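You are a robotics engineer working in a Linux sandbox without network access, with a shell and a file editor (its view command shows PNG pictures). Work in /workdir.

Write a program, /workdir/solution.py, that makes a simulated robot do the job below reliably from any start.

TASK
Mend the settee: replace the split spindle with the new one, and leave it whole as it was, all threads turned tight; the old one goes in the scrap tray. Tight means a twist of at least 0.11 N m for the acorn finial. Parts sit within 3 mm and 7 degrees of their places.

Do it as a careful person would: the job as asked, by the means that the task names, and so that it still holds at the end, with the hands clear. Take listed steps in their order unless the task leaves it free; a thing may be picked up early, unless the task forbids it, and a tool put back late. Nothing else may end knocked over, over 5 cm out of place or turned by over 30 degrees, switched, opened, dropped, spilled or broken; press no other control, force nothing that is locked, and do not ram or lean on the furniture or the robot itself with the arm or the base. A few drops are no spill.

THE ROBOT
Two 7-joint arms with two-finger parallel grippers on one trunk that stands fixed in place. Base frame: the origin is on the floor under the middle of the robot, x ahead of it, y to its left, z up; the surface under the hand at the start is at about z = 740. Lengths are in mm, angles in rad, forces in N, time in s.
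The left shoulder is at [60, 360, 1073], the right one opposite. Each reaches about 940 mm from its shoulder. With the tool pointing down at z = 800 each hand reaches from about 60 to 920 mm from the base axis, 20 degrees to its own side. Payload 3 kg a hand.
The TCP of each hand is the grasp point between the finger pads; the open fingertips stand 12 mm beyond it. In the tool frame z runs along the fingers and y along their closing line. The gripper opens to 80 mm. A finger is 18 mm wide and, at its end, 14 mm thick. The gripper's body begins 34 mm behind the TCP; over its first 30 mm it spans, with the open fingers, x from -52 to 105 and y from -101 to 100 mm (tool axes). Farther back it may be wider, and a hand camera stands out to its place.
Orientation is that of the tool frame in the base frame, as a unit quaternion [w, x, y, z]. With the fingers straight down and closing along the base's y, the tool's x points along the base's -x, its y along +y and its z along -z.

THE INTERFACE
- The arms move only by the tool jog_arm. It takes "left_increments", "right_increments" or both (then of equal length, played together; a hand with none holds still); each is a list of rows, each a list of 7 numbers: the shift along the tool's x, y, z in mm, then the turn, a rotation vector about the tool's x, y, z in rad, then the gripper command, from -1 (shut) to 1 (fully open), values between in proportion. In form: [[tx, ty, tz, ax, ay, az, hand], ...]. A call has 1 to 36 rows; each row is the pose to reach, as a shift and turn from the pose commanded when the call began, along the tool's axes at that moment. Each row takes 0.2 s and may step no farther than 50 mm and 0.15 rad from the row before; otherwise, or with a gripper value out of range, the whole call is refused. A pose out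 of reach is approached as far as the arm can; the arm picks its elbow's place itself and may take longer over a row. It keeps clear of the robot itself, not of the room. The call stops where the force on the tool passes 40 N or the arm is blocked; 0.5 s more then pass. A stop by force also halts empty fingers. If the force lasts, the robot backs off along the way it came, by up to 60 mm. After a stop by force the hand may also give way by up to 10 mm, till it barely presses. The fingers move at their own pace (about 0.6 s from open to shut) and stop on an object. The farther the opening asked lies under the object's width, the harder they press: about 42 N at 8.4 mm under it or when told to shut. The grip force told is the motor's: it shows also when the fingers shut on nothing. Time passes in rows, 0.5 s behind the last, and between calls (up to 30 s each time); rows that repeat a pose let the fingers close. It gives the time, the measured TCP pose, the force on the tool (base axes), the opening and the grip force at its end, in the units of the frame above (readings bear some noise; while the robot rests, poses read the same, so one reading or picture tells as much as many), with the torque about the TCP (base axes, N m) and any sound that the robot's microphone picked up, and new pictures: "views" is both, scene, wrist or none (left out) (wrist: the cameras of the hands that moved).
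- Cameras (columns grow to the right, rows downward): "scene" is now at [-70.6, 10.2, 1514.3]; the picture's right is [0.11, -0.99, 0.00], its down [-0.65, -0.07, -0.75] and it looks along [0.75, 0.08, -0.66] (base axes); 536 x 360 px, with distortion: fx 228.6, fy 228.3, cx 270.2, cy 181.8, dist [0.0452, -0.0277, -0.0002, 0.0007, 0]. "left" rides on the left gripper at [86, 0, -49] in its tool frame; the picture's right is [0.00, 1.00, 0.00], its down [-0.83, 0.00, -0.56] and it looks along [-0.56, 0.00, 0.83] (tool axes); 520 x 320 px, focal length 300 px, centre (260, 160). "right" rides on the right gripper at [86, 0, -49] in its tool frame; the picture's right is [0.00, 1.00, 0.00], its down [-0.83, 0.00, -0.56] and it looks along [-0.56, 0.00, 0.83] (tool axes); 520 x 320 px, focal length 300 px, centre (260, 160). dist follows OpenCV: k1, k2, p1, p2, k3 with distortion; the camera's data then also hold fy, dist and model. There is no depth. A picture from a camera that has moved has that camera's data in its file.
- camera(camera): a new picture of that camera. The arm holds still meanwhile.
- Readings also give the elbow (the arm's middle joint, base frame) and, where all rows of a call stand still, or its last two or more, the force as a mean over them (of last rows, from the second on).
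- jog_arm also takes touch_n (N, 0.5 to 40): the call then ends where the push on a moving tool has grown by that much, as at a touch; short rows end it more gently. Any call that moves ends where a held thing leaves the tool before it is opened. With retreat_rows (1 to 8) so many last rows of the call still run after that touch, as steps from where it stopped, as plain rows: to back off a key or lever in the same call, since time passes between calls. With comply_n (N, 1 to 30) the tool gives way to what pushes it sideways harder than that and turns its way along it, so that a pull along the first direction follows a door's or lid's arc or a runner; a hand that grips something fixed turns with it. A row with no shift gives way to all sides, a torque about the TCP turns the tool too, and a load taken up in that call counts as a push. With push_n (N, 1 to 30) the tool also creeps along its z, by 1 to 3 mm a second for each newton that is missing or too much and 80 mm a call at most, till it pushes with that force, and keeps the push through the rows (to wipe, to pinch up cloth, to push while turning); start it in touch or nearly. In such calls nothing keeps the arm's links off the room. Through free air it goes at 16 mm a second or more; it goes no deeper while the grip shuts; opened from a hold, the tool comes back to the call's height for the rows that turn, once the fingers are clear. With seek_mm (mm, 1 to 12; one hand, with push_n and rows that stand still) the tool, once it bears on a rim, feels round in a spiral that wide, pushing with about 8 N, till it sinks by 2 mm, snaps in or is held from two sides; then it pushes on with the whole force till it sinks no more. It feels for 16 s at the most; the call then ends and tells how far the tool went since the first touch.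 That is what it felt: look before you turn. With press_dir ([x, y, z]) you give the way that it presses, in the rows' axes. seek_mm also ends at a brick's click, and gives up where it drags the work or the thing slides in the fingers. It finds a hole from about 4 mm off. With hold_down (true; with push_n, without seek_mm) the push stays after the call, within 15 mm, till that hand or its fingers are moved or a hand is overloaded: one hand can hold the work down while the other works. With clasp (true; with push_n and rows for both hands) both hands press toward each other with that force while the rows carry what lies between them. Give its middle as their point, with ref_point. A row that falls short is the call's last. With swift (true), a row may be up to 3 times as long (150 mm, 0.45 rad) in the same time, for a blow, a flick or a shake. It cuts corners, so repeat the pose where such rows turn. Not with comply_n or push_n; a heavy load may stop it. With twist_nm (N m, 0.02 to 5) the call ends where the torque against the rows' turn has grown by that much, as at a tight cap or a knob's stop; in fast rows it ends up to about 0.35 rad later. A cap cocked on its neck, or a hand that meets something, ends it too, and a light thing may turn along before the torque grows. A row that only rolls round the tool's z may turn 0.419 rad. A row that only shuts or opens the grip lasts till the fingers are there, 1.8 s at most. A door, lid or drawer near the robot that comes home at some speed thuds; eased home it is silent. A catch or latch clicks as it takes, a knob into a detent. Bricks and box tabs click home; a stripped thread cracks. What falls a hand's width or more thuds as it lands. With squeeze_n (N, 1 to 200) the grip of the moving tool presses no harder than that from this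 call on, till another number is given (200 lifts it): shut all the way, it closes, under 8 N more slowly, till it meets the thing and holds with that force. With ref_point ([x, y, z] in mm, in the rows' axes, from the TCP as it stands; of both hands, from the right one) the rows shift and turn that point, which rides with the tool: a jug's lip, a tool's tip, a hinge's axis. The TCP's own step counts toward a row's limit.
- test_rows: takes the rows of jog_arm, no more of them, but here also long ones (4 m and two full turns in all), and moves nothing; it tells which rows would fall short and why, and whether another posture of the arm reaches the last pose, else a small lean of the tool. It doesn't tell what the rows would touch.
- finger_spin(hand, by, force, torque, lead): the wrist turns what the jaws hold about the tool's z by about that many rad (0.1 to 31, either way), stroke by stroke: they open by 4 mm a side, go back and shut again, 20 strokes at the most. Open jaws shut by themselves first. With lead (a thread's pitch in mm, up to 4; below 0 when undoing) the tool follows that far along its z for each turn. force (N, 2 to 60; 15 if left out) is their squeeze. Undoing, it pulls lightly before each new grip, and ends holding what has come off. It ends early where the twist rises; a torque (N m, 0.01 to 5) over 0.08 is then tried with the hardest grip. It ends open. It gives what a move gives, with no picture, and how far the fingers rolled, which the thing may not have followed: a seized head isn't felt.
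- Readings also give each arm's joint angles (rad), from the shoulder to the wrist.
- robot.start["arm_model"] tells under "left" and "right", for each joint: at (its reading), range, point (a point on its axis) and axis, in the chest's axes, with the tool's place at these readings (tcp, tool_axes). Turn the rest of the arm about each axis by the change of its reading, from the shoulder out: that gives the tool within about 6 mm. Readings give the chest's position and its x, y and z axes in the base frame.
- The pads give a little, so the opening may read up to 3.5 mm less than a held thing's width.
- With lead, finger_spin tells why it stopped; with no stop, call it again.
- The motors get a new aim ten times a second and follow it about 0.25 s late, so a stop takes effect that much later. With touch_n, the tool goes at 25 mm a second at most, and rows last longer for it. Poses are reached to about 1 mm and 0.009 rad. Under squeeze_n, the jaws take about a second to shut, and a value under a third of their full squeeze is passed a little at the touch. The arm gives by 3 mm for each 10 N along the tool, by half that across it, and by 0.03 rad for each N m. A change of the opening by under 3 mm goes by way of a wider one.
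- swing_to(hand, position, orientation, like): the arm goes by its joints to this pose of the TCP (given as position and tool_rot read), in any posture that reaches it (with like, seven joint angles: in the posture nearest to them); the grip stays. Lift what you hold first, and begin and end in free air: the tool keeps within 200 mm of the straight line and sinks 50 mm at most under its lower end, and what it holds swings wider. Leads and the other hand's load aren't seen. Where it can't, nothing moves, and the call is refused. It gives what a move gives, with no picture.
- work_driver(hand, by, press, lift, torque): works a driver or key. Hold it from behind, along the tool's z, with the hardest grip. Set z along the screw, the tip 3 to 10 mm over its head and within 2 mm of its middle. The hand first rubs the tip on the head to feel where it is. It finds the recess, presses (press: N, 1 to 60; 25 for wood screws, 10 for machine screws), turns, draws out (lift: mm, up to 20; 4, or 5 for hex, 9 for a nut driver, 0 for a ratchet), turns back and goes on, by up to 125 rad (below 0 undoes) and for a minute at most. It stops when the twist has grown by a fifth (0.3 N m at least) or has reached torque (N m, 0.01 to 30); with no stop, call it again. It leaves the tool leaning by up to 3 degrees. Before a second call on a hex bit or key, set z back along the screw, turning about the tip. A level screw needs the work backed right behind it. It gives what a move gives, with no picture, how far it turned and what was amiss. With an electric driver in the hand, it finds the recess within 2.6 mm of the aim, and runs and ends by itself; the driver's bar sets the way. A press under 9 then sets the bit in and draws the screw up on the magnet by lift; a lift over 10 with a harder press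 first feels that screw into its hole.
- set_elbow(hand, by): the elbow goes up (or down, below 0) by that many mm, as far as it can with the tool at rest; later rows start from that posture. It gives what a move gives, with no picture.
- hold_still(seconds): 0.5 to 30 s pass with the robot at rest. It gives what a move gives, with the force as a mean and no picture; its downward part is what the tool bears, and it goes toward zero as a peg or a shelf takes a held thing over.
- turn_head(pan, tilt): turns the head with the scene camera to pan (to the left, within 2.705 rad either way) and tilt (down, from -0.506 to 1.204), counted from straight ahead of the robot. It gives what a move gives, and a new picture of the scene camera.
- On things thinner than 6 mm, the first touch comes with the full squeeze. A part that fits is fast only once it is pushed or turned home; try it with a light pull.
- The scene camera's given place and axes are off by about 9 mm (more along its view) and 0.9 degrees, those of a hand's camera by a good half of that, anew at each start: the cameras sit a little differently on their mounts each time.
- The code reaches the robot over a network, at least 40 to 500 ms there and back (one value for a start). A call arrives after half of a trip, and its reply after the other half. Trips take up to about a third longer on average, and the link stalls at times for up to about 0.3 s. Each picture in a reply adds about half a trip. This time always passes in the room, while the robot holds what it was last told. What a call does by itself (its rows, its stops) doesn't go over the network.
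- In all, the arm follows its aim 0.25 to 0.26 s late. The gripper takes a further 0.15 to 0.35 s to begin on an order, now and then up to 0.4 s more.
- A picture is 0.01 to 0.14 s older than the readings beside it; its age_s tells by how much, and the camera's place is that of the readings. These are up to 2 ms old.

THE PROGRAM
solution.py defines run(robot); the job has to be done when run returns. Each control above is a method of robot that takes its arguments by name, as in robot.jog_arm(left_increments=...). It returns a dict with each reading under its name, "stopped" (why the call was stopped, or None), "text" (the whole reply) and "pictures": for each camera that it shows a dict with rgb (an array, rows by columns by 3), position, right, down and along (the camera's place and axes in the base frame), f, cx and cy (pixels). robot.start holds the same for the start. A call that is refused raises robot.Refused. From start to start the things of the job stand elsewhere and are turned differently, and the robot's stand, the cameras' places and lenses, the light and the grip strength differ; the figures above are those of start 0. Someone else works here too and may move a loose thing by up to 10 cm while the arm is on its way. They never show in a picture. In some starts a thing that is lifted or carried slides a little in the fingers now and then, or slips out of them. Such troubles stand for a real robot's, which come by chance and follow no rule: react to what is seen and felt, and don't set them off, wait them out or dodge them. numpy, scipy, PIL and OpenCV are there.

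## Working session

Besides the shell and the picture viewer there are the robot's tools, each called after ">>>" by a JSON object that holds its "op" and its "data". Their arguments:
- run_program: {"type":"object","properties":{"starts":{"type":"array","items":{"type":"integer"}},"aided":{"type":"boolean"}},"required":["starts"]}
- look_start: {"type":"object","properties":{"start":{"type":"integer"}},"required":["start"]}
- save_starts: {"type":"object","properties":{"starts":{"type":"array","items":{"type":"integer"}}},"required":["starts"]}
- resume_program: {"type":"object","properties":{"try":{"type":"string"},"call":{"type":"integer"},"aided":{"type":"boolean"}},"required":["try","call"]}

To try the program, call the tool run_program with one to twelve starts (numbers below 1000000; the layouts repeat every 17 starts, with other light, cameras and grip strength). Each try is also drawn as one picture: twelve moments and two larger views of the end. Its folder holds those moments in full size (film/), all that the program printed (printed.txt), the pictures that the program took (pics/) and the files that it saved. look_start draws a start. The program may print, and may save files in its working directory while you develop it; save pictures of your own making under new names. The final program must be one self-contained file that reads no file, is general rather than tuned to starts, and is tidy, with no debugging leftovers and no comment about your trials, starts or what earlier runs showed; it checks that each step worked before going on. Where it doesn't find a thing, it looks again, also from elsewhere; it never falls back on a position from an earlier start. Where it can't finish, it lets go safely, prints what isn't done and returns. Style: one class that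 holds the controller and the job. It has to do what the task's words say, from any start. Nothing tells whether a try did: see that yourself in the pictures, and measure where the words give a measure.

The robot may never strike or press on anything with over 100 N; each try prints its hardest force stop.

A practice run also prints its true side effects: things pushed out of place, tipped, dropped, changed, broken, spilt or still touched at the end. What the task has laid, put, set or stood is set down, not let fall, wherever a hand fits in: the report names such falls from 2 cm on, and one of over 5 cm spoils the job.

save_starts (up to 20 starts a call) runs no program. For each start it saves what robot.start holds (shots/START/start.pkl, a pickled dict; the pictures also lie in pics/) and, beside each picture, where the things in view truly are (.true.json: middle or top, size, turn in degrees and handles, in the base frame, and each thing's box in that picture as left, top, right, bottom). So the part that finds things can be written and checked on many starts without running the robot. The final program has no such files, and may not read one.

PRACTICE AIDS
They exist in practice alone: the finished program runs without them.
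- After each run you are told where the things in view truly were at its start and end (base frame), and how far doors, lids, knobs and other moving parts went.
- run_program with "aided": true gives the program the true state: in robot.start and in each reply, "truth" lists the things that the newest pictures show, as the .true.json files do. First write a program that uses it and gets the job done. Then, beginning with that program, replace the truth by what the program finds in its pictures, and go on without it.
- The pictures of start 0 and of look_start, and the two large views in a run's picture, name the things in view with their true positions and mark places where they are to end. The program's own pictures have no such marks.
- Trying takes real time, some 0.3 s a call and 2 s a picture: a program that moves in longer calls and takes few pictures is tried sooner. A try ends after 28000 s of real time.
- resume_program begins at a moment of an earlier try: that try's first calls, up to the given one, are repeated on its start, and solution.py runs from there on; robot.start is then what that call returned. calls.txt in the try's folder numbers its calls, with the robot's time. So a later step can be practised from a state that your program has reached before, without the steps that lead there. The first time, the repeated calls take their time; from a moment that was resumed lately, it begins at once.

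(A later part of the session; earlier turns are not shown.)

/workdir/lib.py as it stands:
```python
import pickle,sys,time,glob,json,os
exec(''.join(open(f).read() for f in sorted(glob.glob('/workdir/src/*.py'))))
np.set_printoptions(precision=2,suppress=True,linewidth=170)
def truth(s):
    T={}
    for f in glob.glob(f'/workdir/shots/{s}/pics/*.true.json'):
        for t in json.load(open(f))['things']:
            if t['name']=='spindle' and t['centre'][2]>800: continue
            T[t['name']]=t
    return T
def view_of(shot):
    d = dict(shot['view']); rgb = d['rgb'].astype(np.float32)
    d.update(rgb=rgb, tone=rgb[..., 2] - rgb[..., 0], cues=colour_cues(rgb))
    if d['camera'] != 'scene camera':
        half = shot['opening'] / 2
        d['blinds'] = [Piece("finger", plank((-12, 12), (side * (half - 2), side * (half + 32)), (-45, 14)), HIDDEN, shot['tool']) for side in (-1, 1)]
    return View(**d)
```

```bash
cd /workdir; cat src/h_handle.py
```

```text
    def review(self):
        """Look the settee over, and bring the places of its movable parts up to date."""
        views = [self.look_at_settee((30 * self.sign, 0, 130), 340, 0.2 * self.sign, 0.85)]
        if not self.follow_settee(views):
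            views = self.look_around(self.where("settee")[:3, 3], 520, (-0.4, 1.0), (0.4, 1.3))
            if not self.follow_settee(views):
                raise RuntimeError("the settee is not to be found")
        views.append(self.look_at_settee((105 * self.sign, -10, 160), 220, 0.8 * self.sign, 0.45))
        play = {"settee": SLID, "crest rail": (0, 0, 3, 0, 0.03, 0), self.bobbin: RISEN,
                self.arm_rest: HINGED, self.finial: RISEN, self.far_finial: RISEN,
                "new spindle": np.add(LEANING, RISEN)}
        play = {name: play[name] for name in play if name in self.fitted()}
        fit = self.refit(views, play)
        if match(fit, self.arm_rest) < 0.5:
            swings = [self.arm_rest_at(swing, 0, 0) for swing in np.arange(-0.24, 1.5, 0.08)]
            self.likeliest(self.arm_rest, [self.where(self.arm_rest), *swings], views, HINGED)
            fit = self.refit(views, play)
        if match(fit, "settee", "crest rail") < 0.6:
            raise RuntimeError("the settee has moved")
        return fit

    def seat_of(self, name):
        """The point where a part belongs."""
        return apply(self.where("settee"), SEATS.get(name, self.socket)[:3, 3])

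    def astray(self, name, point=(0, 0, 0)):
        """How far a point of a fitted part is from its proper place, in the settee's axes."""
        seat = SEATS.get(name, self.socket)
        return apply(self.poses[name], point) - apply(seat, point)

    # ------------------------------------------------------------------------ handling

    def pick_grasp(self, name, poses, opening, costs=0.0, onward=None, hands=None):
        """Choose a hand and one of some tool poses on a thing; gives that in its frame, or None.

        onward(grasp) gives the tool poses that would put it where it is to go, and their costs.
        """
        runs = [[backed(pose, distance) for distance in (HOVER, 30, 0)] for pose in poses]
        grasps, later, totals = inv(self.where(name)) @ np.array(poses), {}, {}
        for hand in hands or self.free_hands():
            rates = self.rate(hand, runs, opening, costs, [name])
            for k in np.flatnonzero(np.isfinite(rates)):
                kind = hand, tuple(grasps[k, 2, :3].round(2))
                if onward and kind not in later:
                    goals, fees = onward(right_way_up(name, grasps[k]))
                    later[kind] = min(self.rate(hand, descents(goals), opening, fees, [name],
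                                                least=3))
                totals[hand, k] = rates[k] + later.get(kind, 0)
        if min(totals.values(), default=np.inf) == np.inf:
            return None
        hand, k = min(totals, key=totals.get)
        self.use(hand)
        return grasps[k]

    def reach_for(self, name, grasp, opening):
        """Bring the open fingers round a thing, with a last look at it on the way."""
        if grasp is None:
            raise RuntimeError(f"no hand can get at the {name}")
        self.grip(opening)
        self.go(backed(self.where(name) @ grasp, HOVER))
        mover = self.parents[name] or name
        spreads = {mover: SLID if mover == "settee" or self.lies(name) else (6, 6, 0, 0, 0, 0)}
        if name == self.arm_rest:
            spreads[name] = HINGED
        fit = self.refit([self.picture()], spreads)
        if (match(fit, mover) < (0.4 if self.lies(mover) else 0.55)
                or fit.found[name] < 0.35 * fit.expected[name] - 2):
            raise RuntimeError(f"the {name} is not where it was")
        pose = self.where(name) @ grasp
        self.settle(backed(pose, 35))
        if not self.glide(pose, touch_n=5):
            self.bumps.append(pose)
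            raise RuntimeError(f"the hand met something on its way to the {name}")

    def take(self, name, *widths):
        """Shut the fingers on a thing, which should hold them apart by one of its widths."""
        self.grip(0)
        if not min(widths) - 4.5 < self.opening(self.hand) < max(widths) + 2:
            raise RuntimeError(f"the fingers did not close on the {name}")
        self.note(name, self.where(name), self.hand)
        self.poses[name] = inv(right_way_up(name, self.grasp_on(name)))
        self.poses[name][1, 3] = 0      # the fingers centre it

    def pick_up(self, name, onward, leans=(0.3, 0.45, 0.6, 0.15), hands=None, makeshift=False):
        """Lift a loose part, in a grasp that suits what comes next; False if there is none.

        A makeshift grasp may take a lying part askew, or a standing one high up.
        """
        place, size = self.where(name), np.ptp(body_of(name), axis=0)
        widths = (15, size.max()) if makeshift else (size[0],)
        if self.lies(name):
            points, leans = [self.foot_of(name) + 17.5 * UP], (-0.85, -0.7, -0.4, 0, 0.25, 0.45)
            headings = heading_of(place[:3, 2]) + COMPASS[::2 if makeshift else 8]
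        else:
            heights = (9, 13) if makeshift else [6 * ("spindle" in name)]
            points, headings = apply(place, np.outer(heights, UP)), COMPASS
        poses = [tool_at(point, *way) for point in points for way in lattice(headings, leans)]
        opening = min(max(widths) + 14, 80)
        costs = (np.tile(0.15 * np.arange(len(leans)), len(points) * len(headings))
                 + self.crowding(name, np.array(poses), opening))
        grasp = self.pick_grasp(name, poses, opening, costs, onward, hands)
        if grasp is not None:
            self.reach_for(name, grasp, opening)
            self.take(name, *widths)
            self.carry(raised(self.aims[self.hand], HOVER + 20))
        return grasp is not None

    def crowding(self, name, poses, opening):
        """Costs of grasps on a loose part, for the unknown things near it, which may be tall.

        Grasps are barred that would meet a low thing, that would shut on something else as well,
        or that close the same way as a failed one.
        """
        posts = [Piece("clutter", CLUTTER_POST, HIDDEN, frame(place))
                 for place in self.clutter.get(name, ())]
        barred, *close = (hand_gaps(frame(-more * UP) @ poses, opening, posts) < 1
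                          for more in (0, 20, 40))
        for closing in np.arange(opening - 15, 18, -15):
            barred |= hand_gaps(poses, closing, posts + self.others([name])) < 0
        for bump in self.bumps:
            barred |= ((norm(poses[:, :3, 3] - bump[:3, 3], axis=1) < 25)
                       & (np.abs(poses[:, :3, 1] @ bump[:3, 1]) > 0.95))
        return np.where(barred, np.inf, np.mean(close, axis=0))

    def fetch(self, name, onward, **options):
        """Pick up a loose part; as long as it rests badly for what comes next, move it first."""
        for _ in range(6):
            if self.pick_up(name, onward, **options):
                return
            self.move_aside(name)
        raise RuntimeError(f"there is no good grasp on the {name}")

    def move_aside(self, name):
        """Take a loose part to a free spot; if the settee is in the way, shift that meanwhile."""
        def room(settee):
            foot = apply(inv(settee), self.foot_of(name))
            return norm(np.maximum(np.abs(foot[:2]) - SEAT_HALF, 0))

        spots, place = self.free_spots(name), self.where("settee")
        onward = partial(self.restings, name, spots[::4])
        while not (self.pick_up(name, onward) or self.pick_up(name, onward, makeshift=True)):
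            needed = max(room(self.where("settee")) + 45, 70)
            if needed < 170 and self.foot_of(name)[2] < self.table + 50:
                self.shift_settee(lambda settee: room(settee) > needed, name)
                self.find(name)
            elif name in self.clutter:
                del self.clutter[name]      # it may be flat, or a shadow; the hand will feel it
            else:
                raise RuntimeError(f"no hand can get at the {name}")
        self.set_down(name, spots)
        self.return_settee(place)

    def carry(self, *poses, **options):
        """Glide with a thing in the fingers, and make sure that it is still there."""
        arrived = self.glide(*poses, **options)
        self.check_hold()
        return arrived

    def check_hold(self):
        if self.opening(self.hand) < 9:
            raise RuntimeError(f"the {self.held()[0]} slipped out of the fingers")

    def let_go(self, name, opening, parent=None):
        self.note(name, self.where(name), parent)
        self.grip(opening)
        self.glide(backed(self.aims[self.hand], HOVER))

    def grasp_on(self, name):
        return inv(self.poses[name])

    def see_in_hand(self, name, view, spreads=None):
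        """Measure how the held thing sits in the fingers, and with it what else is asked for."""
        return self.refit([view], {name: GRIPPED, "settee": SLID, **(spreads or {})})

    def restings(self, name, spots, grasp):
        """Tool poses, and costs, that set a part on a spot, upright and easy to retake at best."""
        leans = np.arange(-17, 10) * 0.05
        rests = np.array(FINIAL_TILTS if "finial" in name else [np.pi / 2])
        downs = touchdowns(name, grasp, lattice([0], leans))
        tilts = np.arccos(np.clip(downs[:, 2, :3] @ grasp[2, :3], -1, 1))
        off = np.abs(tilts[:, None] - rests)
        grounded = hand_gaps(downs, 0, [Piece("table", SLAB, HIDDEN, np.eye(4))]) < 3.5
        costs = (4 * rests + off + 20 * (off > 0.33)).min(1) + 100 * grounded
        best = costs.argmin()
        poses = touchdowns(name, grasp, lattice(COMPASS[::2], [leans[best]]))
        if tilts[best] > 0.8:
            retakes = [tool_at(18 * UP, heading_of(axis), -0.85)
                       for axis in poses[:, :3, :3] @ grasp[2, :3]]
        else:
            retakes = [tool_at(20 * UP, heading) for heading in COMPASS[::2]]
        runs = [[frame(spot) @ backed(pose, distance) for distance in (HOVER, 0)]
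                for spot in spots for pose in retakes]
        later = np.minimum(self.rate(self.hands_for(self.finial)[0], runs, 42, 0.0, [name]), 5)
        return ([frame(spot) @ pose for spot in spots for pose in poses],
                costs[best] + later + 0.003 * np.arange(len(runs)))

    def set_down(self, name, spots):
        """Set the held part on one of some spots of the table, and see how it has come to rest."""
        poses, costs = self.restings(name, spots, self.grasp_on(name))
        opening = min(self.opening(self.hand) + 15, 80)
        pose = poses[self.choose(descents(poses), opening, costs, without=[name], least=3)]
        self.go(raised(pose, HOVER))
        if not self.carry(raised(pose, 12), touch_n=3):
            raise RuntimeError("something is in the way on the table")
        if self.carry(raised(pose, -8), step=2, touch_n=2.5):
            raise RuntimeError("the table was not felt")
        self.let_go(name, opening)
        if not self.examine(name, self.where(name)):
            self.find(name)

    def seatings(self, name, grasp):
        """Tool poses, and costs, that hold a part at its seat; a finial has to be in line."""
        asides = np.arange(28) * np.pi / 14
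        askew = "finial" in name and grasp[2, 2] > -0.99
        poses = [upright_over(grasp, self.seat_of(name), self.facing() + aside) for aside in asides]
        return poses, np.inf if askew else 0.3 * (1 - np.cos(asides))

    def layings(self, name, grasp):
        """Tool poses, and costs, that lay a part in the tray, flat enough not to fall over."""
        poses = touchdowns(name, grasp, lattice(COMPASS, np.arange(-5, 3) * 0.15))
        steep = np.abs(poses[:, 2, :3] @ grasp[2, :3])
        return (frame(apply(self.where("scrap tray"), 4.5 * UP)) @ poses,
                np.where(steep < 0.62, 2 * steep, np.inf))

    def seating(self, name):
        """The tool pose that seats the held part, with the hand on its present heading."""
        return upright_over(self.grasp_on(name), self.seat_of(name),
                            heading_of(self.aims[self.hand][:3, 1]) - np.pi / 2)

    def bring_over_seat(self, name):
        poses, costs = self.seatings(name, self.grasp_on(name))
        number = self.choose(descents(poses), self.opening(self.hand) + 15, costs, without=[name])
        self.go(raised(poses[number], HOVER))
        self.aim(name, HOVER)

    def aim(self, name, height):
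        """Hold a part over its seat, and see where both are; it may have slid in the fingers."""
        self.check_hold()
        self.settle(raised(self.seating(name), height))
        self.check_hold()
        view = self.picture()
        self.likeliest(name, [raised(self.where(name), -drop) for drop in (0, *range(3, 17, 2))],
                       [view], (1, 0.5, 1, 0, 0, 0))
        if match(self.see_in_hand(name, view), "settee", "crest rail") < 0.55:
            raise RuntimeError("the settee is not where it was")

    def feel_in(self, name):
        """Lower the held spindle into its hole; if it meets the rim, look again and try around."""
        for offset in ((0, 0, 0), (0, 0, 0), *ring(2.5, count=6)[[0, 2, 4, 1, 3, 5]]):
            self.aim(name, TENON + 10)
            pose = frame(offset) @ self.seating(name)
            self.settle(raised(pose, TENON + 7))
            self.carry(raised(pose, -6), step=2, touch_n=13)
            if self.tool(self.hand)[2, 3] < pose[2, 3] + TENON - 4.5:
                return
            self.carry(raised(self.aims[self.hand], 8))
        raise RuntimeError("it did not go into its hole")

    def pull_out(self, name, onward):
        """Draw a spindle up out of the seat."""
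        poses = [tool_at(apply(self.where(name), 6 * UP), self.facing() + aside, lean)
                 for aside, lean in lattice(np.arange(-4, 5) * 0.25, [0.45, 0.6, 0.3])]
        costs = np.tile([0, 0.1, 0.4], 9)
        self.reach_for(name, self.pick_grasp(name, poses, 36, costs, onward), 36)
        self.take(name, 19)
        if not self.comes_away(name):
            raise RuntimeError(f"the {name} does not come out")
        self.carry(raised(self.aims[self.hand], HOVER - 15))

    def move_settee(self, goals):
        """Lift the settee a little by its crest rail, and shift it to the first goal in reach."""
        rail = self.where("crest rail")
        grasps = [tool_at((0, 0, 4), *way) for way in lattice([0, np.pi], [-0.3, -0.45])]
        options = list(product(np.array(goals) @ inv(self.where("settee")), grasps))
        runs = [[backed(rail @ grasp, HOVER), rail @ grasp, move @ rail @ grasp]
                for move, grasp in options]
        costs = np.arange(len(runs)) // len(grasps)
        move, grasp = options[self.choose(runs, 44, costs, without=self.fitted())]
        self.reach_for("crest rail", grasp, 44)
        self.grip(0)
        if not 17 < self.opening(self.hand) < 24:
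            raise RuntimeError("the fingers did not close on the crest rail")
        start, tool = self.aims[self.hand], self.tool(self.hand)
        self.glide(raised(start, 5), raised(move @ start, 5), move @ start, step=4)
        place = self.tool(self.hand) @ inv(tool) @ self.where("settee")
        self.note("settee", frame((*place[:2, 3], self.table), turn(z=heading_of(place[:3, 0]))))
        self.grip(44)
        self.glide(backed(self.aims[self.hand], HOVER))
        self.review()

    def return_settee(self, place):
        corners = body_of("settee")
        if norm(apply(place, corners) - apply(self.where("settee"), corners), axis=1).max() > 20:
            self.move_settee([place])

    def shift_settee(self, suits, over=None):
        """Move the settee to the nearest free place that suits; it may pass over one thing."""
        def cost(goal):
            blocked = (np.abs(apply(inv(goal), clutter)[:, :2]) < SEAT_HALF + 12).all(1).any()
            return norm(apply(goal, corners) - apply(place, corners)) + 1000 * blocked

        place = self.where("settee")
        views = self.look_around(place[:3, 3], 480, (-0.4, 1.2), (0.4, 1.35))
        clutter = self.clutter_around(place[:3, 3], 300, views)
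        corners = lattice([-125, -60, 0, 60, 125], [-56, 0, 56], [10, 70])
        moves = lattice(range(-160, 121, 4), range(-160, 161, 8), np.arange(-3, 4) * 0.05)
        goals = sorted((frame(place[:3, 3] + (x, y, 0), turn(z=a) @ place[:3, :3])
                        for x, y, a in moves), key=cost)
        around = self.others([*self.fitted(), over]) + self.sheet
        free = gaps(np.array([apply(goal, corners) for goal in goals]), 0, around).min(1) > 15
        goals = [goal for goal in compress(goals, free) if suits(goal)]
        if not goals:
            raise RuntimeError("there is no room to move the settee")
        self.move_settee(goals[:1000:40])

    def hands_for(self, finial):
        """The hand on a finial's side of the table, and the other one."""
        across = self.where("settee")[1, 0] * SEATS[finial][0, 3]
        return HANDS if across > 0 else HANDS[::-1]

    def hold_settee(self, finial):
        """Keep the settee from turning along with a finial: the idle hand clasps the other one."""
        worker, self.holder = self.hands_for(finial)
        name = self.far_finial if finial == self.finial else self.finial
        place, post = self.seat_of(name), self.seat_of(finial)
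        ways = lattice([0, -0.25, 0.25], [0.45, 0.3, 0.15])
        poses = [tool_at(self.where(name)[:3, 3], heading_of(post - place) + aside, lean)
                 for aside, lean in ways]
        apart = hand_gaps(poses, 48, [Piece("hand", HAND_SWEEP, HIDDEN, tool_at(post, 0))])
        costs = np.where(apart > 30, -apart / 30, np.inf)
        self.hand = self.holder
        self.reach_for(name, self.pick_grasp(name, poses, 48, costs), 48)
        self.grip(31)
        self.hand = worker

    def release_settee(self):
        if self.holder:
            self.hand = self.holder
            self.grip(48)
            self.glide(backed(self.aims[self.hand], HOVER + 30), touch_n=15)
            self.go(HOMES[self.hand])
            self.hand, self.holder = other_hand(self.hand), None

    def reach_for_finial(self, name):
        poses = [tool_at(self.where(name)[:3, 3], heading) for heading in COMPASS]
        self.reach_for(name, self.pick_grasp(name, poses, 48, hands=self.hands_for(name)[:1]), 48)

    def comes_away(self, name):
        """Whether the part in the fingers lifts without the settee; if not, they go back."""
        start = self.aims[self.hand]
        lifted = self.glide(raised(start, 6 if "finial" in name else TENON + 5), step=2, touch_n=12)
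        if lifted and self.weigh() < LOAD:
            return True
        self.glide(start)
        return False

    def centre_on(self, name):
        """Note that turning a finial has drawn its post under the hand."""
        drift = self.tool(self.hand)[:3, 3] - self.seat_of(name)
        self.note("settee", frame(drift * (1, 1, 0)) @ self.where("settee"))
        self.note(name, self.where("settee") @ raised(SEATS[name], drift[2]), "settee")

    def leave_finial(self, name):
        """Draw back from a finial that was turned, and see how high it stands on its post."""
        self.centre_on(name)
        self.grip(48)
        self.release_settee()
        self.glide(backed(self.aims[self.hand], HOVER))
        view = self.look_at_settee(SEATS[name][:3, 3] * (0.7, 1, 0.75), 270, 0, 0.65)
        if not self.follow_settee([view]) or match(self.refit([view], {name: RISEN}), name) <= 0.5:
            raise RuntimeError(f"the {name} is not seen on its post")
        return self.astray(name)[2]

    def turn_tight(self, name):
        """Run a finial down its thread in quick strokes, then turn it slowly till it is tight."""
        self.hold_settee(name)
        for _ in range(14):
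            if self.wrist() > WOUND - 0.5 or self.grips[self.hand] > -1:
                self.regrip(-WOUND)
            if self.roll(WOUND - self.wrist(), twist_nm=0.07):
                continue
            if self.wrist() > WOUND - 0.4:
                self.regrip(WOUND - 1.5)
            twists = []
            while len(twists) < 2 or (len(twists) < 8 and np.mean(twists[-2:]) > 0.05):
                self.roll(0.065)
                twists.append(self.now[f"{self.hand}_ft_torque"][2])
                if twists[-1] > 2 * TIGHT or (len(twists) > 3 and np.mean(twists[-3:]) > TIGHT):
                    if self.leave_finial(name) > 1.5:
                        raise RuntimeError("it is tight but not screwed home")
                    return
        raise RuntimeError("it does not get tight")

    def arm_rest_at(self, swing, lift=None, tilt=None):
        """A pose of the arm rest on its post; by default, one that clears the spindle's tip."""
        lift = np.interp(swing, (0.6, 0.8), (10.5, 4)) if lift is None else lift
        tilt = np.interp(swing, (0.6, 0.8), (0.044, 0)) if tilt is None else tilt
        return self.where("settee") @ raised(SEATS[self.arm_rest], lift) @ frame(
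            R=turn(z=self.sign * swing) @ turn(x=-tilt))

    def swing(self):
        return self.sign * heading_of(self.poses[self.arm_rest][:3, 0])

    def swing_arm_rest(self, goal):
        """Take the arm rest, lift it and swing it round its post; gives the grasp on it."""
        def path():
            return np.array([self.arm_rest_at(first, tilt=0),
                             *map(self.arm_rest_at, np.linspace(first, goal, 10))])

        first = self.swing()
        spindles = [name for name in self.fitted() if "spindle" in name]
        grasps = [tool_at((0, -out, 7 + 2 * lean), np.pi / 2, lean) for out, lean in
                  ((72, 0.2), (76, 0.1), (70, 0.3), (79, 0), (70, 0.42), (62, 0.42), (60, 0.55))]
        poses = self.where(self.arm_rest) @ np.array(grasps)
        clear = hand_gaps(poses, 44, self.pieces(spindles)) > 1
        costs = np.where(clear, 0.1 * np.arange(len(grasps)), np.inf)
        runs = [[backed(pose, HOVER), *path() @ grasp] for pose, grasp in zip(poses, grasps)]
        grasp = grasps[self.choose(runs, 44, costs, without=[self.arm_rest, *spindles])]
        self.reach_for(self.arm_rest, grasp, 44)
        self.settle(self.where(self.arm_rest) @ grasp)
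        self.take(self.arm_rest, 26)
        if not self.carry(*path() @ grasp, step=7, touch_n=9):
            raise RuntimeError("the arm rest is stuck")
        self.poses[self.bobbin] = raised(SEATS[self.bobbin], 10.5 * (goal == 0))
        self.poses["crest rail"] = SEATS["crest rail"] @ frame(5 * UP, turn(y=-0.04 * self.sign))
        return grasp
```

```bash
cd /workdir; cat src/i_steps.py; cat dev/dbg.py dev/r_steps.py dev/r_stress.py
```

```text
    # ------------------------------------------------------------------------ the steps

    def bring_near(self):
        """If a finial is out of reach from above, shift the settee by as little as will do."""
        def farthest(place):
            ways = [self.from_shoulder(self.hands_for(name)[0], apply(place, SEATS[name][:3, 3]))
                    for name in (self.finial, self.far_finial)]
            return max(norm(way[:2]) for way in ways)

        if farthest(self.where("settee")) > REACH:
            self.shift_settee(lambda place: farthest(place) < REACH - 15)
        if farthest(self.where("settee")) > REACH:
            raise RuntimeError("a finial is still out of reach")

    def ease_far_finial(self):
        """A little play at this end lets the crest rail tilt."""
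        self.bring_near()
        self.reach_for_finial(self.far_finial)
        self.hold_settee(self.far_finial)
        for _ in range(1 if self.astray(self.far_finial)[2] > 0.7 else 2):
            self.regrip(WOUND)
            self.roll(-2 * WOUND)
        if self.leave_finial(self.far_finial) < 1.2:
            raise RuntimeError("it did not come loose")

    def unscrew(self, name):
        """Undo a finial stroke by stroke, till a light pull brings it away."""
        self.reach_for_finial(name)
        self.hold_settee(name)
        rise = self.astray(name)[2]
        while rise < 12:
            self.regrip(WOUND)
            self.roll(-2 * WOUND)
            rise += PITCH * WOUND / np.pi
            if rise > 6.5 and self.comes_away(name):
                self.centre_on(name)
                self.note(name, self.where(name), self.hand)
                self.release_settee()
                self.carry(raised(self.aims[self.hand], 30))
                return
        raise RuntimeError(f"the {name} does not come off")

    def take_finial_off(self):
        name = self.finial
        if self.parents[name] is None:
            self.find(name)
            if self.foot_of(name)[2] > self.table + 50 or self.in_tray(name):
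                self.move_aside(name)
        elif self.held():
            self.set_down(name, self.free_spots(name))
        else:
            self.bring_near()
            spots = self.free_spots(name)
            self.unscrew(name)
            self.set_down(name, spots)

    def swing_arm_rest_out(self):
        self.review()
        if self.swing() < SWUNG - 0.15:
            grasp = self.swing_arm_rest(SWUNG)
            self.carry(self.arm_rest_at(SWUNG, 0) @ grasp, step=2, touch_n=4)
            self.let_go(self.arm_rest, 44, "settee")
            if match(self.review(), self.arm_rest) < 0.5 or self.swing() < SWUNG - 0.15:
                raise RuntimeError("it does not stand aside")

    def scrap_split_spindle(self):
        name = "split spindle"
        if self.failures:
            self.find("scrap tray")
        if self.parents[name] == "settee":
            self.pull_out(name, partial(self.layings, name))
        elif not self.held():
            self.find(name)
            if not self.in_tray(name):
                self.fetch(name, partial(self.layings, name))
        if self.held():
            self.lay_in_tray(name)
            if not (self.examine(name, self.where(name)) and self.in_tray(name)):
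                raise RuntimeError("it is not seen in the tray")

    def in_tray(self, name):
        return (np.abs(change(self.where("scrap tray"), self.where(name))[:2]) < (58, 43)).all()

    def lay_in_tray(self, name):
        poses, costs = self.layings(name, self.grasp_on(name))
        opening = min(self.opening(self.hand) + 15, 80)
        pose = poses[self.choose(descents(poses), opening, costs, without=[name], least=3)]
        self.go(raised(pose, HOVER + 40))
        self.check_hold()
        tray = self.where("scrap tray")
        if not self.follow_tray([self.picture()]):
            raise RuntimeError("the tray is not where it was")
        pose = frame((self.where("scrap tray") - tray)[:3, 3]) @ pose
        self.carry(raised(pose, 35))
        self.carry(raised(pose, -4), touch_n=2)
        if self.tool(self.hand)[2, 3] > pose[2, 3] + 10:
            raise RuntimeError("something is in the way at the tray")
        self.note(name, self.where(name))
        self.grip(opening)
        self.glide(raised(self.aims[self.hand], HOVER + 20))

    def fit_new_spindle(self):
        name = "new spindle"
        if self.held() and self.failures > 2:
            self.set_down(name, self.free_spots(name))
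        elif self.parents[name] is None and self.failures:
            self.find(name)
        if self.parents[name] is None:
            self.fetch(name, partial(self.seatings, name))
        elif not self.held() and self.astray(name)[2] > 2.5:
            self.pull_out(name, partial(self.seatings, name))
        if self.held():
            self.bring_over_seat(name)
            self.feel_in(name)
            self.let_go(name, 36, "settee")
            self.poses[name] = self.socket.copy()
        if match(self.review(), name) < 0.4 or self.astray(name)[2] > 2.5:
            raise RuntimeError("it does not stand in the seat")

    def swing_arm_rest_home(self):
        if self.parents["new spindle"] != "settee":
            self.swing_arm_rest_out()
            self.fit_new_spindle()
        grasp = self.swing_arm_rest(0)
        self.see_in_hand(self.arm_rest, self.picture(), {"new spindle": LEANING})
        grasp = inv(self.poses[self.arm_rest])
        self.settle(self.arm_rest_at(0) @ grasp)
        self.carry(self.arm_rest_at(0, tilt=0) @ grasp, self.arm_rest_at(0, -2, 0) @ grasp,
                   step=2, touch_n=6)
        self.let_go(self.arm_rest, 44, "settee")
        self.poses[self.bobbin] = SEATS[self.bobbin].copy()
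        self.review()
        if norm(self.astray(self.arm_rest, (0, -80, 0))) > 3.2:
            raise RuntimeError("it does not sit on the spindle")

    def press_rail_down(self):
        end = np.array([105 * self.sign, 0, 0])
        if self.astray("crest rail", end)[2] > 1.2:
            poses = [self.where("crest rail") @ tool_at((78 * self.sign, 0, 27), heading, lean)
                     for heading in (0, np.pi) for lean in (0, -0.2, 0.2)]
            grasp = self.pick_grasp("crest rail", poses, 0, 0.5 * np.array([0, 1, 1, 0, 1, 1]))
            self.reach_for("crest rail", grasp, 0)
            above = self.aims[self.hand]
            self.glide(raised(above, -20), step=3, touch_n=10)
            self.glide(raised(above, 45))
            self.poses["crest rail"] = SEATS["crest rail"].copy()
            self.grip(48)
            self.review()
            if self.astray("crest rail", end)[2] > 2:
                raise RuntimeError("it stays up")

    def put_finial_on(self):
        name = self.finial
        if self.held():
            self.set_down(name, self.free_spots(name))
        elif self.parents[name] is None and self.failures:
            self.find(name)
        if self.parents[name] is None:
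            self.bring_near()
            self.fetch(name, partial(self.seatings, name), leans=[0],
                       hands=self.hands_for(name)[:1])
        elif self.failures % 2:
            self.reach_for_finial(name)
        else:
            self.unscrew(name)
        if self.held():
            self.set_on_post(name)
        self.turn_tight(name)

    def set_on_post(self, name):
        """Lower the held finial onto its post, and start it on its thread with one full stroke."""
        taken = self.poses[name].copy()
        self.bring_over_seat(name)
        self.aim(name, 22)
        slid = change(taken, self.poses[name])
        if norm(slid[:2]) > 4 or slid[2] < -11 or norm(slid[3:]) > 0.07:
            raise RuntimeError("it sits badly in the fingers")
        self.poses[name] = frame((taken[0, 3], 0, self.poses[name][2, 3]), taken[:3, :3])
        self.roll(-WOUND - self.wrist(), 0)
        pose = self.seating(name)
        self.settle(raised(pose, 14))
        if self.carry(pose, step=2, touch_n=4):
            raise RuntimeError("the post was not felt")
        self.roll(WOUND - self.wrist())
        if self.comes_away(name):
            raise RuntimeError("its thread did not catch")
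        self.note(name, self.where(name), "settee")
        self.grip(40)
        self.glide(raised(self.aims[self.hand], min(slid[2], 0)))

    def tighten_far_finial(self):
        self.review()
        self.bring_near()
        self.reach_for_finial(self.far_finial)
        self.turn_tight(self.far_finial)

    def put_settee_back(self):
        self.return_settee(self.first_place)

    def inspect(self):
        fit = self.review()
        for name in (self.finial, self.far_finial, "crest rail", self.bobbin, self.arm_rest,
                     "new spindle"):
            if (self.parents[name] != "settee" or fit.found[name] < 0.3 * fit.expected[name]
                    or norm(self.astray(name, body_of(name).mean(0))) > 3):
                raise RuntimeError(f"the {name} is not in its place")

    def stand_down(self):
        """Set down whatever is still held, and take the hand clear."""
        for name in self.held():
            self.set_down(name, self.free_spots(name))
        self.go(HOMES[self.hand])

    # ------------------------------------------------------------------------ the whole job

    def withdraw(self):
        """Draw the hand back from whatever it was at; a loose part that it holds comes along."""
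        self.release_settee()
        for name in self.held():
            at_seat = norm(self.where(name)[:3, 3] - self.seat_of(name)) < 15
            if name != self.arm_rest and self.opening(self.hand) < 9:
                self.give_up_for_lost(name)
            elif name == self.arm_rest or (at_seat and not self.comes_away(name)):
                self.note(name, self.where(name), "settee")
        if self.held():
            self.glide(raised(self.aims[self.hand], HOVER), touch_n=8)
        else:
            self.grip(min(max(self.opening(self.hand) + 16, 36), 48))
            self.glide(backed(self.aims[self.hand], HOVER), touch_n=8)

    def give_up_for_lost(self, name):
        """Note that a part has fallen, to somewhere about below its last place."""
        self.note(name, frame((*self.where(name)[:2, 3], self.table), turn(y=np.pi / 2)))

    def take_stock(self):
        """Look the settee over: a part may have come off it, or have fallen back into its place."""
        needs = {name: (0.2, -3) for name in (self.finial, "split spindle", "new spindle")
                 if name in self.fitted()}
        for name, rise in ((self.finial, 7), ("split spindle", 0), ("new spindle", 0)):
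            off_seat = norm((self.foot_of(name) - self.seat_of(name))[:2])
            if self.parents[name] is None and off_seat < 20:
                seat = self.where("settee") @ SEATS.get(name, self.socket)
                self.note(name, raised(seat, rise), "settee")
                needs[name] = (0.5, 3)
        fit = self.review()
        for name, (share, more) in needs.items():
            if fit.found[name] < share * fit.expected[name] + more:
                self.give_up_for_lost(name)

    def attempt(self, text, step):
        """Carry out a step, with fresh looks and other choices after any trouble."""
        for self.failures in range(ATTEMPTS):
            try:
                if self.failures:
                    self.withdraw()
                if self.failures and step not in (self.survey, self.withdraw, self.stand_down):
                    self.take_stock()
                step()
                return True
            except (RuntimeError, ValueError, self.robot.Refused) as trouble:
                print(f"Trying to {text}: {trouble}")
        return False

    def mend(self):
        steps = self.steps()
        while steps and self.attempt(*steps[0]):
            del steps[0]
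        if steps:
            self.attempt("let go", self.withdraw)
        undone = [text for text, _ in steps]
        if not self.attempt("take the hands clear", self.stand_down):
            undone.append("take the hands clear")
        print("Not done: " + "; ".join(undone) if undone else "The settee is mended.")

    def steps(self):
        return [("find the parts", self.survey),
                ("ease the far finial", self.ease_far_finial),
                ("take the near finial off", self.take_finial_off),
                ("swing the arm rest aside", self.swing_arm_rest_out),
                ("put the split spindle in the scrap tray", self.scrap_split_spindle),
                ("fit the new spindle", self.fit_new_spindle),
                ("put the arm rest back", self.swing_arm_rest_home),
                ("press the crest rail down", self.press_rail_down),
                ("screw the near finial on", self.put_finial_on),
                ("tighten the far finial", self.tighten_far_finial),
                ("put the settee back", self.put_settee_back),
                ("check the settee", self.inspect)]


def run(robot):
    Mender(robot).mend()

import pickle, time, traceback, os, sys
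np.set_printoptions(precision=1, suppress=True, linewidth=170)
class Proxy:
    def __init__(s, r): s.r = r; s.n = 0; s.start = r.start; s.Refused = r.Refused; s.truth = None; s.pics = 0
    def __getattr__(s, k):
        f = getattr(s.r, k)
        def g(**a):
            s.n += 1
            if k == 'camera': s.pics += 1
            out = f(**a)
            if out.get('truth'): s.truth = out['truth']
            return out
        return g
class Dev(Mender):
    verbose = 1
    def __init__(s, robot):
        s.logf = open('log.txt', 'w'); s.shots = []; s.t0 = time.time()
        super().__init__(Proxy(robot))
    def log(s, *a):
        print(f"#{s.robot.n} t{s.now['time']:.0f} r{(time.time() - s.t0) / 60:.1f}", *a, file=s.logf, flush=True)
    def call(s, control, **a):
        try: st = super().call(control, **a)
        except s.robot.Refused as e: s.log('REFUSED', control, e); raise
        h = s.hand
        if st or 'out of reach' in s.now['text'] or s.verbose > 1 or 'touch_n' in a or control == 'hold_still' or (control == 'jog_arm' and s.opening(h) < 30):
            s.log(control, h, s.now[h + '_position'], 'F', s.now[h + '_wrist_force'], 'T', s.now[h + '_ft_torque'], 'op', s.opening(h), f'w{s.wrist():.2f}', (st or '').replace('stopped in ', '').replace(' hand): the', '').split(';')[0][:110], [l[:200] for l in s.now['text'].split('\n') if 'out of reach' in l or l.startswith('sound')])
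        if control == 'swing_to':
            d = np.abs(np.array(a['like']) - s.now[h + '_joint angles']).max()
            if d > 0.3: s.log('swing posture off', np.round(a['like'], 1), np.round(s.now[h + '_joint angles'], 1))
        return st
    def brief(s, n):
        T = s.poses[n]; r = Rotation.from_matrix(T[:3, :3]).as_rotvec()
        if n in SEATS and s.parents.get(n) == 'settee': return f"{n} d{T[:3, 3] - SEATS[n][:3, 3]} r{np.degrees(r)}"
        return f"{n} {T[:3, 3]} r{np.degrees(r)}"
    def refit(s, views, spreads, *a, **k):
        t = time.time(); f = super().refit(views, spreads, *a, **k)
        if a and a[0] == (5, 2): s.shares.append(f'{match(f, *spreads):.1f}'); return f
        s.log(f'refit {len(views)}v {time.time() - t:.1f}s settee {match(f, "settee", "crest rail"):.2f} |', ' | '.join(f"{s.brief(n)} m{match(f, n):.2f}/{f.expected[n]}" for n in spreads))
        return f
    def likeliest(s, name, *a):
        s.shares = []; super().likeliest(name, *a); s.log('likeliest', name, ' '.join(s.shares))
    def search(s, views, marks, places, turns, without, count=1):
        t = time.time(); r = super().search(views, marks, places, turns, without, count)
        if len(turns) > 1: s.log(f'search {len(views)}v {marks[0][0]} {time.time() - t:.1f}s', [(round(float(sc), 2), p[:3, 3].round().tolist()) for sc, p in r])
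        return r
    def search_part(s, views, name, places, count=1):
        t = time.time(); r = super().search_part(views, name, places, count); out = []
        for sc, p in r:
            if all(norm(p[:3, 3] - o[1]) > 30 for o in out): out.append((round(float(sc), 2), p[:3, 3].round()))
        s.log(f'search_part {len(views)}v {name} {time.time() - t:.1f}s', out[:4]); return r
    def picture(s, camera=None):
        v = super().picture(camera)
        s.shots.append(dict(n=s.robot.n, view=v._replace(rgb=v.rgb.astype(np.uint8), tone=None, cues=None, blinds=[])._asdict(), tool=s.tool(s.hand), hand=s.hand, opening=s.opening(s.hand), poses=dict(s.poses), parents=dict(s.parents), truth=s.robot.truth))
        for n in s.held():
            for t in s.robot.truth or []:
                if 'centre' in t and n.split()[-1] in t['name'] and np.linalg.norm(t['centre'] - s.where(n)[:3, 3]) < 45 and 'arm' not in n:
                    s.log('TRUE in hand', t['name'], apply(inv(s.tool(s.hand)), t['centre']), 'tilt', t.get('tilt'), 'est', s.poses[n][:3, 3], 'tilt', round(float(np.degrees(np.arccos(abs(s.where(n)[2, 2])))), 1))
        pass
        return v
    def route(s, goal):
        t = time.time(); r = super().route(goal)
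        if len(r) > 1 or time.time() - t > 1: s.log(f'route {len(r)} legs {time.time() - t:.1f}s')
        return r
    def crowding(s, name, poses, opening):
        t = time.time(); c = super().crowding(name, poses, opening); s.log(f'crowding {name} {len(s.clutter.get(name, ()))}p {time.time() - t:.1f}s', dict(Counter(c.tolist()))); return c
    def reach_for(s, name, grasp, opening):
        if grasp is not None and s.parents[name] is None:
            T = s.where(name) @ grasp; s.log('grasp', name, s.hand, T[:3, 3], 'closing', round(float(np.degrees(heading_of(T[:3, 1])))), 'z', T[:3, 2].round(2).tolist(), 'op', round(float(opening)))
        super().reach_for(name, grasp, opening)
    def blueness(s, v, n):
        b = super().blueness(v, n); s.log('blueness', n, round(float(b), 2)); return b
    KEYS = 'aims grips hand holder table poses parents sign arm_rest bobbin finial far_finial socket first_place clutter bumps'.split()
    def attempt(s, text, step):
        def run():
            try: step()
            except Exception as e: s.log('TROUBLE:', repr(e), [f.name for f in traceback.extract_tb(e.__traceback__)][1:]); raise
        ok = super().attempt(text, step if step in (s.survey, s.withdraw, s.stand_down) else run); s.save(text + ('' if ok else ' FAILED')); pickle.dump(s.shots, open('shots.pkl', 'wb')); return ok
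    def withdraw(s):
        s.save('TROUBLE'); super().withdraw()
    def save(s, tag):
        pickle.dump({'sheet': [p.pose for p in s.sheet], **{k: getattr(s, k) for k in s.KEYS}}, open(f'state_{s.robot.n}.pkl', 'wb')); s.log('=====', tag, 'state saved')
    def load(s, path):
        s.__dict__.update(pickle.load(open(path, 'rb'))); s.sheet = [Piece('sheet', SHEET, HIDDEN, p) for p in s.sheet]; s.robot.n = int(path.split('_')[-1][:-4]); s.aims = {h: s.tool(h) for h in HANDS}
    def finish(s):
        pickle.dump(s.shots, open('shots.pkl', 'wb')); print('calls', s.robot.n, 'pics', s.robot.pics, 'time', s.now['time'])
def run(robot):
    m = Dev(robot)
    global ATTEMPTS
    if TRIES: ATTEMPTS = TRIES
    try:
        if RESUME: m.load(RESUME)
        steps = m.steps()[FIRST:LAST]; m.steps = lambda: steps
        if LAST < 12:
            for st in steps:
                if not m.attempt(*st): break
        else: m.mend()
    except Exception: print(traceback.format_exc()[-900:]); m.log(traceback.format_exc()[-300:])
    m.finish()
class Stress(Dev):
    inject = False; count = 0
    def examine(s, name, guess):
        ok = super().examine(name, guess); T = s.where(name)
        true = [(t['name'], t['centre'], t.get('tilt')) for t in s.robot.truth or [] if 'centre' in t and name.split()[-1] in t['name'] and t['centre'][2] < 845 and np.linalg.norm(np.array(t['centre']) - T[:3, 3]) < 200]
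        s.log('EXAMINED', name, ok, T[:3, 3], 'tilt', round(float(np.degrees(np.arccos(np.clip(T[2, 2], -1, 1))))), 'local', apply(inv(s.where('settee')), T[:3, 3]), true)
        return ok
    def bring_over_seat(s, name):
        s.armed = s.inject
        try: super().bring_over_seat(name)
        finally: s.armed = False
    armed = False
    def go(s, goal):
        if s.armed and s.held():
            s.inject = s.armed = False; s.count += 1
            rng = np.random.default_rng(int(abs(s.robot.start['pictures']['scene']['position'][0]) * 1000 + abs(s.robot.start['pictures']['scene']['position'][1]) * 100) + s.count + SALT)
            legs = s.route(goal); qs = [np.array(s.now[s.hand + '_joint angles'])] + [q for q, _ in legs]
            k = rng.integers(len(legs)); f = rng.uniform(0.05, 0.8)
            way = np.linspace(qs[k], qs[k + 1], 200); tools = s.chest() @ forward(s.arms[s.hand], way)[2]
            for q, pose in legs[:k] + [(way[int(f * 200)], tools[int(f * 200)])]:
                x, y, z, w = Rotation.from_matrix(pose[:3, :3]).as_quat().tolist()
                s.call("swing_to", hand=s.hand, position=pose[:3, 3].tolist(), orientation=[w, x, y, z], like=q.tolist())
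            s.aims[s.hand] = s.tool(s.hand); rows = []; last = s.aims[s.hand]
            for T in tools[int(f * 200):]:
                c = change(last, T)
                if (norm(c[:3]) > 25 or norm(c[3:]) > 0.1) and len(rows) < 4: rows.append([*change(s.aims[s.hand], T), 0.1]); last = T
            s.log('INJECT drop', s.held(), 'from', s.tool(s.hand)[:3, 3], 'local', apply(inv(s.where('settee')), s.tool(s.hand)[:3, 3]), len(rows))
            s.play(rows + [rows[-1] if rows else [0] * 6 + [0.1]] * 2); s.grip(0)
            raise RuntimeError('x')
        super().go(goal)
    def round(s, name, **options):
        if s.held() and s.failures: s.set_down(name, s.free_spots(name))
        elif s.parents[name] is None and s.failures: s.find(name)
        elif s.parents[name] == 'settee': raise SystemExit
        if s.parents[name] is None: s.fetch(name, partial(s.seatings, name), **options)
        if s.inject: s.bring_over_seat(name)
    def rounds(s, name, n, **options):
        for k in range(n):
            s.inject = True
            try: ok = s.attempt(f'R{k}', partial(s.round, name, **options))
            except SystemExit: s.inject = False; return True
            if not ok: print('ROUND FAILED', name, k); return False
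        return True
SALT = 0; NS = 2; NF = 5
def run(robot):
    m = Stress(robot)
    try:
        steps = m.steps()
        for k, st in enumerate(steps):
            if k == 5 and not m.rounds('new spindle', NS): break
            if k == 8:
                if not m.rounds(m.finial, NF, leans=[0], hands=m.hands_for(m.finial)[:1]): break
                if m.held(): m.set_down(m.finial, m.free_spots(m.finial))
                break
            if not m.attempt(*st): break
    except Exception: print(traceback.format_exc()[-900:]); m.log(traceback.format_exc()[-300:])
    m.finish()
```

```bash
cd /workdir; ls; ls tries 2>/dev/null | tail -30; cat lg.sh tr.sh show.py ed.py
```

```text
b.sh
dev
e40.py
e41.py
e_tmp.py
ed.py
lg.sh
lib.py
mk.sh
o0.txt
o1.txt
old
p1.py
p2.py
p3.py
pics
plan.py
plan2.py
rect.py
runs
shapefit.py
sheet.py
shots
show.py
solution.py
src
start0
t1.py
t10.py
t11.py
t12.py
t13.py
t14.py
t15.py
t16.py
t17.py
t18.py
t19.py
t2.py
t20.py
t21.py
t22.py
t23.py
t3.py
t30.py
t31.py
t32.py
t33.py
t34.py
t35.py
t36.py
t37.py
t38.py
t4.py
t5.py
t6.py
t7.py
t8.py
t9.py
tr.sh
v
#!/bin/bash
# lg.sh run_dir from to [width]
awk -v a=$2 -v b=$3 '{n=substr($1,2)+0; if (n>=a && n<=b) print}' runs/$1/log.txt | sed -e 's/jog_arm //; s/ \[\]$//; s/force on the tool changed by as much as was asked/TOUCH/; s/  */ /g; s/\[ /[/g; s/ \]/]/g; s/, / /g; s/ r\[0\. 0\. 0\.\]//g' | cut -c1-${4:-200}
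#!/bin/bash
# tr.sh run : troubles, injections and true finds
grep "TROUBLE:\|INJECT\|EXAMINED\|stopped (\|REFUSED" runs/$1/log.txt | grep -v "EXAMINED scrap\|EXAMINED split\|RuntimeError('x')" | sed 's/  */ /g; s/\[ /[/g; s/ \]/]/g; s/, / /g; s/RuntimeError//; s/ t[0-9]* r[0-9.]*//; s/(.split spindle[^)]*)//; s/acorn //g' | tail -n +3 | cut -c1-${2:-170}
from lib import *
class Off(Mender):
    def __init__(s, shot):
        s.poses, s.parents, s.hand, s._tool = dict(shot['poses']), dict(shot['parents']), shot['hand'], shot['tool']
        s.table = 740.; s.holder=None; s.sheet=[]
    def tool(s, hand): return s._tool
def shots(run): return pickle.load(open(f'/workdir/runs/{run}/shots.pkl','rb'))
def draw(shot, poses=None, scale=2, overlay=True):
    m = Off(shot)
    if poses: m.poses = poses
    v = view_of(shot); img = cv2.resize(shot['view']['rgb'], None, fx=scale, fy=scale, interpolation=cv2.INTER_CUBIC)[..., ::-1].copy()
    if overlay and m.parents:
        v = m.mounted([v])[0]
        e, sh, px, nm, ow, sg = outline(v, m.others([]))
        for p in px: cv2.circle(img, tuple(int(round(c)) for c in (p + .5) * scale), 1, (0, 0, 255), -1)
    cv2.putText(img, str(shot['n']), (5, 20), 0, 0.7, (0, 255, 0), 2)
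    return img
def sheet(imgs, cols, name):
    h = max(i.shape[0] for i in imgs); w = max(i.shape[1] for i in imgs)
    out = np.zeros((h * -(-len(imgs) // cols), w * cols, 3), np.uint8)
    for k, i in enumerate(imgs): out[k // cols * h:k // cols * h + i.shape[0], k % cols * w:k % cols * w + i.shape[1]] = i
    cv2.imwrite(f'/workdir/v/{name}.png', out)
if __name__ == '__main__':
    S = shots(sys.argv[1]); ns = [int(a) for a in sys.argv[2].split(',')]
    scale = float(sys.argv[3]) if len(sys.argv) > 3 else 1.5
    sheet([draw(min(S, key=lambda s: abs(s['n'] - n)), scale=scale, overlay=len(sys.argv) < 5) for n in ns], 2 if scale > 1.2 else 3, 'show')
import re,glob
def rep(old,new,count=1):
    hits=[f for f in glob.glob('/workdir/src/*.py') if old in open(f).read()]
    assert len(hits)==1,(old,hits)
    s=open(hits[0]).read(); assert count==0 or s.count(old)==count,(old,s.count(old))
    open(hits[0],'w').write(s.replace(old,new))
def method(name,new):
    """replace a whole method or function"""
    for f in glob.glob('/workdir/src/*.py'):
        s=open(f).read()
        m=re.search(r'^( {0,4})def '+name+r'\(.*?(?=^\1def |^\1# ---|^(?=\S)|\Z)' ,s,re.S|re.M) if re.search(r'^    def '+name+r'\(',s,re.M) else None
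        if re.search(r'^    def '+name+r'\(',s,re.M):
            a=re.search(r'^    def '+name+r'\(',s,re.M).start(); m=re.search(r'^(    def |    # ---|\S)',s[a+5:].split('\n',1)[1],re.M)
            off=s.index('\n',a)+1; b=off+m.start() if m else len(s)
            open(f,'w').write(s[:a]+(new.strip('\n')+'\n\n' if new.strip() else '')+s[b:]); return
        if re.search(r'^def '+name+r'\(',s,re.M):
            a=re.search(r'^def '+name+r'\(',s,re.M).start(); off=s.index('\n',a)+1; m=re.search(r'^\S',s[off:],re.M); b=off+m.start() if m else len(s)
            open(f,'w').write(s[:a]+(new.strip('\n')+'\n\n\n' if new.strip() else '')+s[b:]); return
    raise KeyError(name)
```

```bash
cd /workdir; cp -r src old/src_038; ls runs | tail -30; grep -h "refit 1v" runs/03[3478]_*/log.txt | grep -o "| new spindle[^|]*m[0-9.]*/[0-9]* | settee" | grep -o "m[0-9.]*/[0-9]*" | sort | tr '\n' ' '; echo; echo; grep -h "refit 1v" runs/03[3478]_*/log.txt | grep -o "| \(left\|right\) finial[^|]*m[0-9.]*/[0-9]* | settee" | grep -o "m[0-9.]*/[0-9]*" | sort | tr '\n' ' '; grep -n "TRUE in hand\|likeliest new\|TROUBLE:" runs/038_start1034/log.txt | cut -c1-200
```

```text
034_start89
034_start90
034_start91
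034_start92
035_start81
036_start84
037_start1020
037_start1021
037_start1022
037_start1023
037_start1024
037_start1025
037_start1026
037_start1027
037_start1028
037_start1029
037_start1030
037_start1031
038_start1032
038_start1033
038_start1034
038_start1035
038_start1036
038_start1037
038_start1038
038_start1039
038_start1040
038_start1041
038_start1042
038_start1045
m0.07/69 m0.10/68 m0.13/47 m0.35/47 m0.42/68 m0.43/56 m0.62/67 m0.62/68 m0.67/31 m0.70/56 m0.71/65 m0.73/70 m0.74/63 m0.75/74 m0.76/75 m0.77/52 m0.78/45 m0.78/49 m0.78/76 m0.79/56 m0.79/58 m0.80/30 m0.80/41 m0.82/44 m0.83/25 m0.83/37 m0.84/26 m0.84/27 m0.84/27 m0.84/45 m0.84/45 m0.84/50 m0.85/28 m0.85/29 m0.85/29 m0.85/36 m0.85/48 m0.86/30 m0.86/30 m0.86/30 m0.86/30 m0.86/30 m0.86/31 m0.86/32 m0.87/33 m0.87/33 m0.87/40 m0.87/49 m0.87/49 m0.87/50 m0.88/38 m0.89/39 m0.89/41 m0.89/41 m0.89/48 m0.89/49 m0.89/49 m0.89/51 m0.89/51 m0.89/52 m0.90/54 m0.91/49 m0.91/51 m0.91/59 m0.92/56 m0.92/56 m0.92/58 m0.92/61 m0.92/61 m0.93/67 m0.93/68 m0.93/71 m0.93/78 m0.94/72 m0.94/76 m0.94/80 m0.95/86 m0.95/88 

m0.42/35 m0.51/42 m0.70/41 m0.71/30 m0.73/40 m0.76/40 m0.79/37 m0.81/37 m0.83/36 m0.85/29 m0.86/37 m0.87/34 m0.87/40 m0.87/47 m0.88/36 m0.88/36 m0.88/36 m0.88/37 m0.88/38 m0.88/38 m0.88/38 m0.88/44 m0.88/47 m0.89/39 m0.89/39 m0.89/40 m0.89/40 m0.89/42 m0.89/42 m0.89/42 m0.89/52 m0.90/43 m0.90/43 m0.90/43 m0.90/44 m0.90/45 m0.90/46 m0.90/46 m0.90/46 m0.90/47 m0.91/48 m0.91/48 m0.91/49 m0.91/49 137:#185 t407 r11.3 TRUE in hand split spindle [ 1.8 -0.2  4.7] tilt 60 est [2.2 0.  5.6] tilt 59.9
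154:#210 t451 r11.8 TROUBLE: RuntimeError('x') ['round', 'bring_over_seat', 'bring_over_seat', 'go']
191:#267 t563 r13.8 TROUBLE: RuntimeError('x') ['round', 'bring_over_seat', 'bring_over_seat', 'go']
212:#300 t621 r14.6 TRUE in hand spindle [-0.2  0.   5.7] tilt 180 est [-0.6  0.   8.4] tilt 0.2
213:#300 t621 r14.7 likeliest new spindle 0.0 0.1 0.3 0.1 0.0 0.0 0.0 0.0
219:#305 t629 r14.7 TRUE in hand spindle [-0.   0.1  5.6] tilt 180 est [-6.1  0.3  9.7] tilt 0.1
220:#305 t629 r14.8 likeliest new spindle 0.4 0.5 0.1 0.0 0.0 0.0 0.0 0.0
226:#313 t644 r15.2 TROUBLE: RuntimeError('it does not stand in the seat') ['fit_new_spindle']
733:#592 t1331 r28.2 TROUBLE: RuntimeError('the new spindle is nowhere to be seen') ['fit_new_spindle', 'find']
1222:#836 t1918 r36.0 TROUBLE: RuntimeError('no hand can get at the new spindle') ['fit_new_spindle', 'fetch', 'move_aside']
1712:#1106 t2562 r45.5 TROUBLE: RuntimeError('no hand can get at the new spindle') ['fit_new_spindle', 'fetch', 'move_aside']
```

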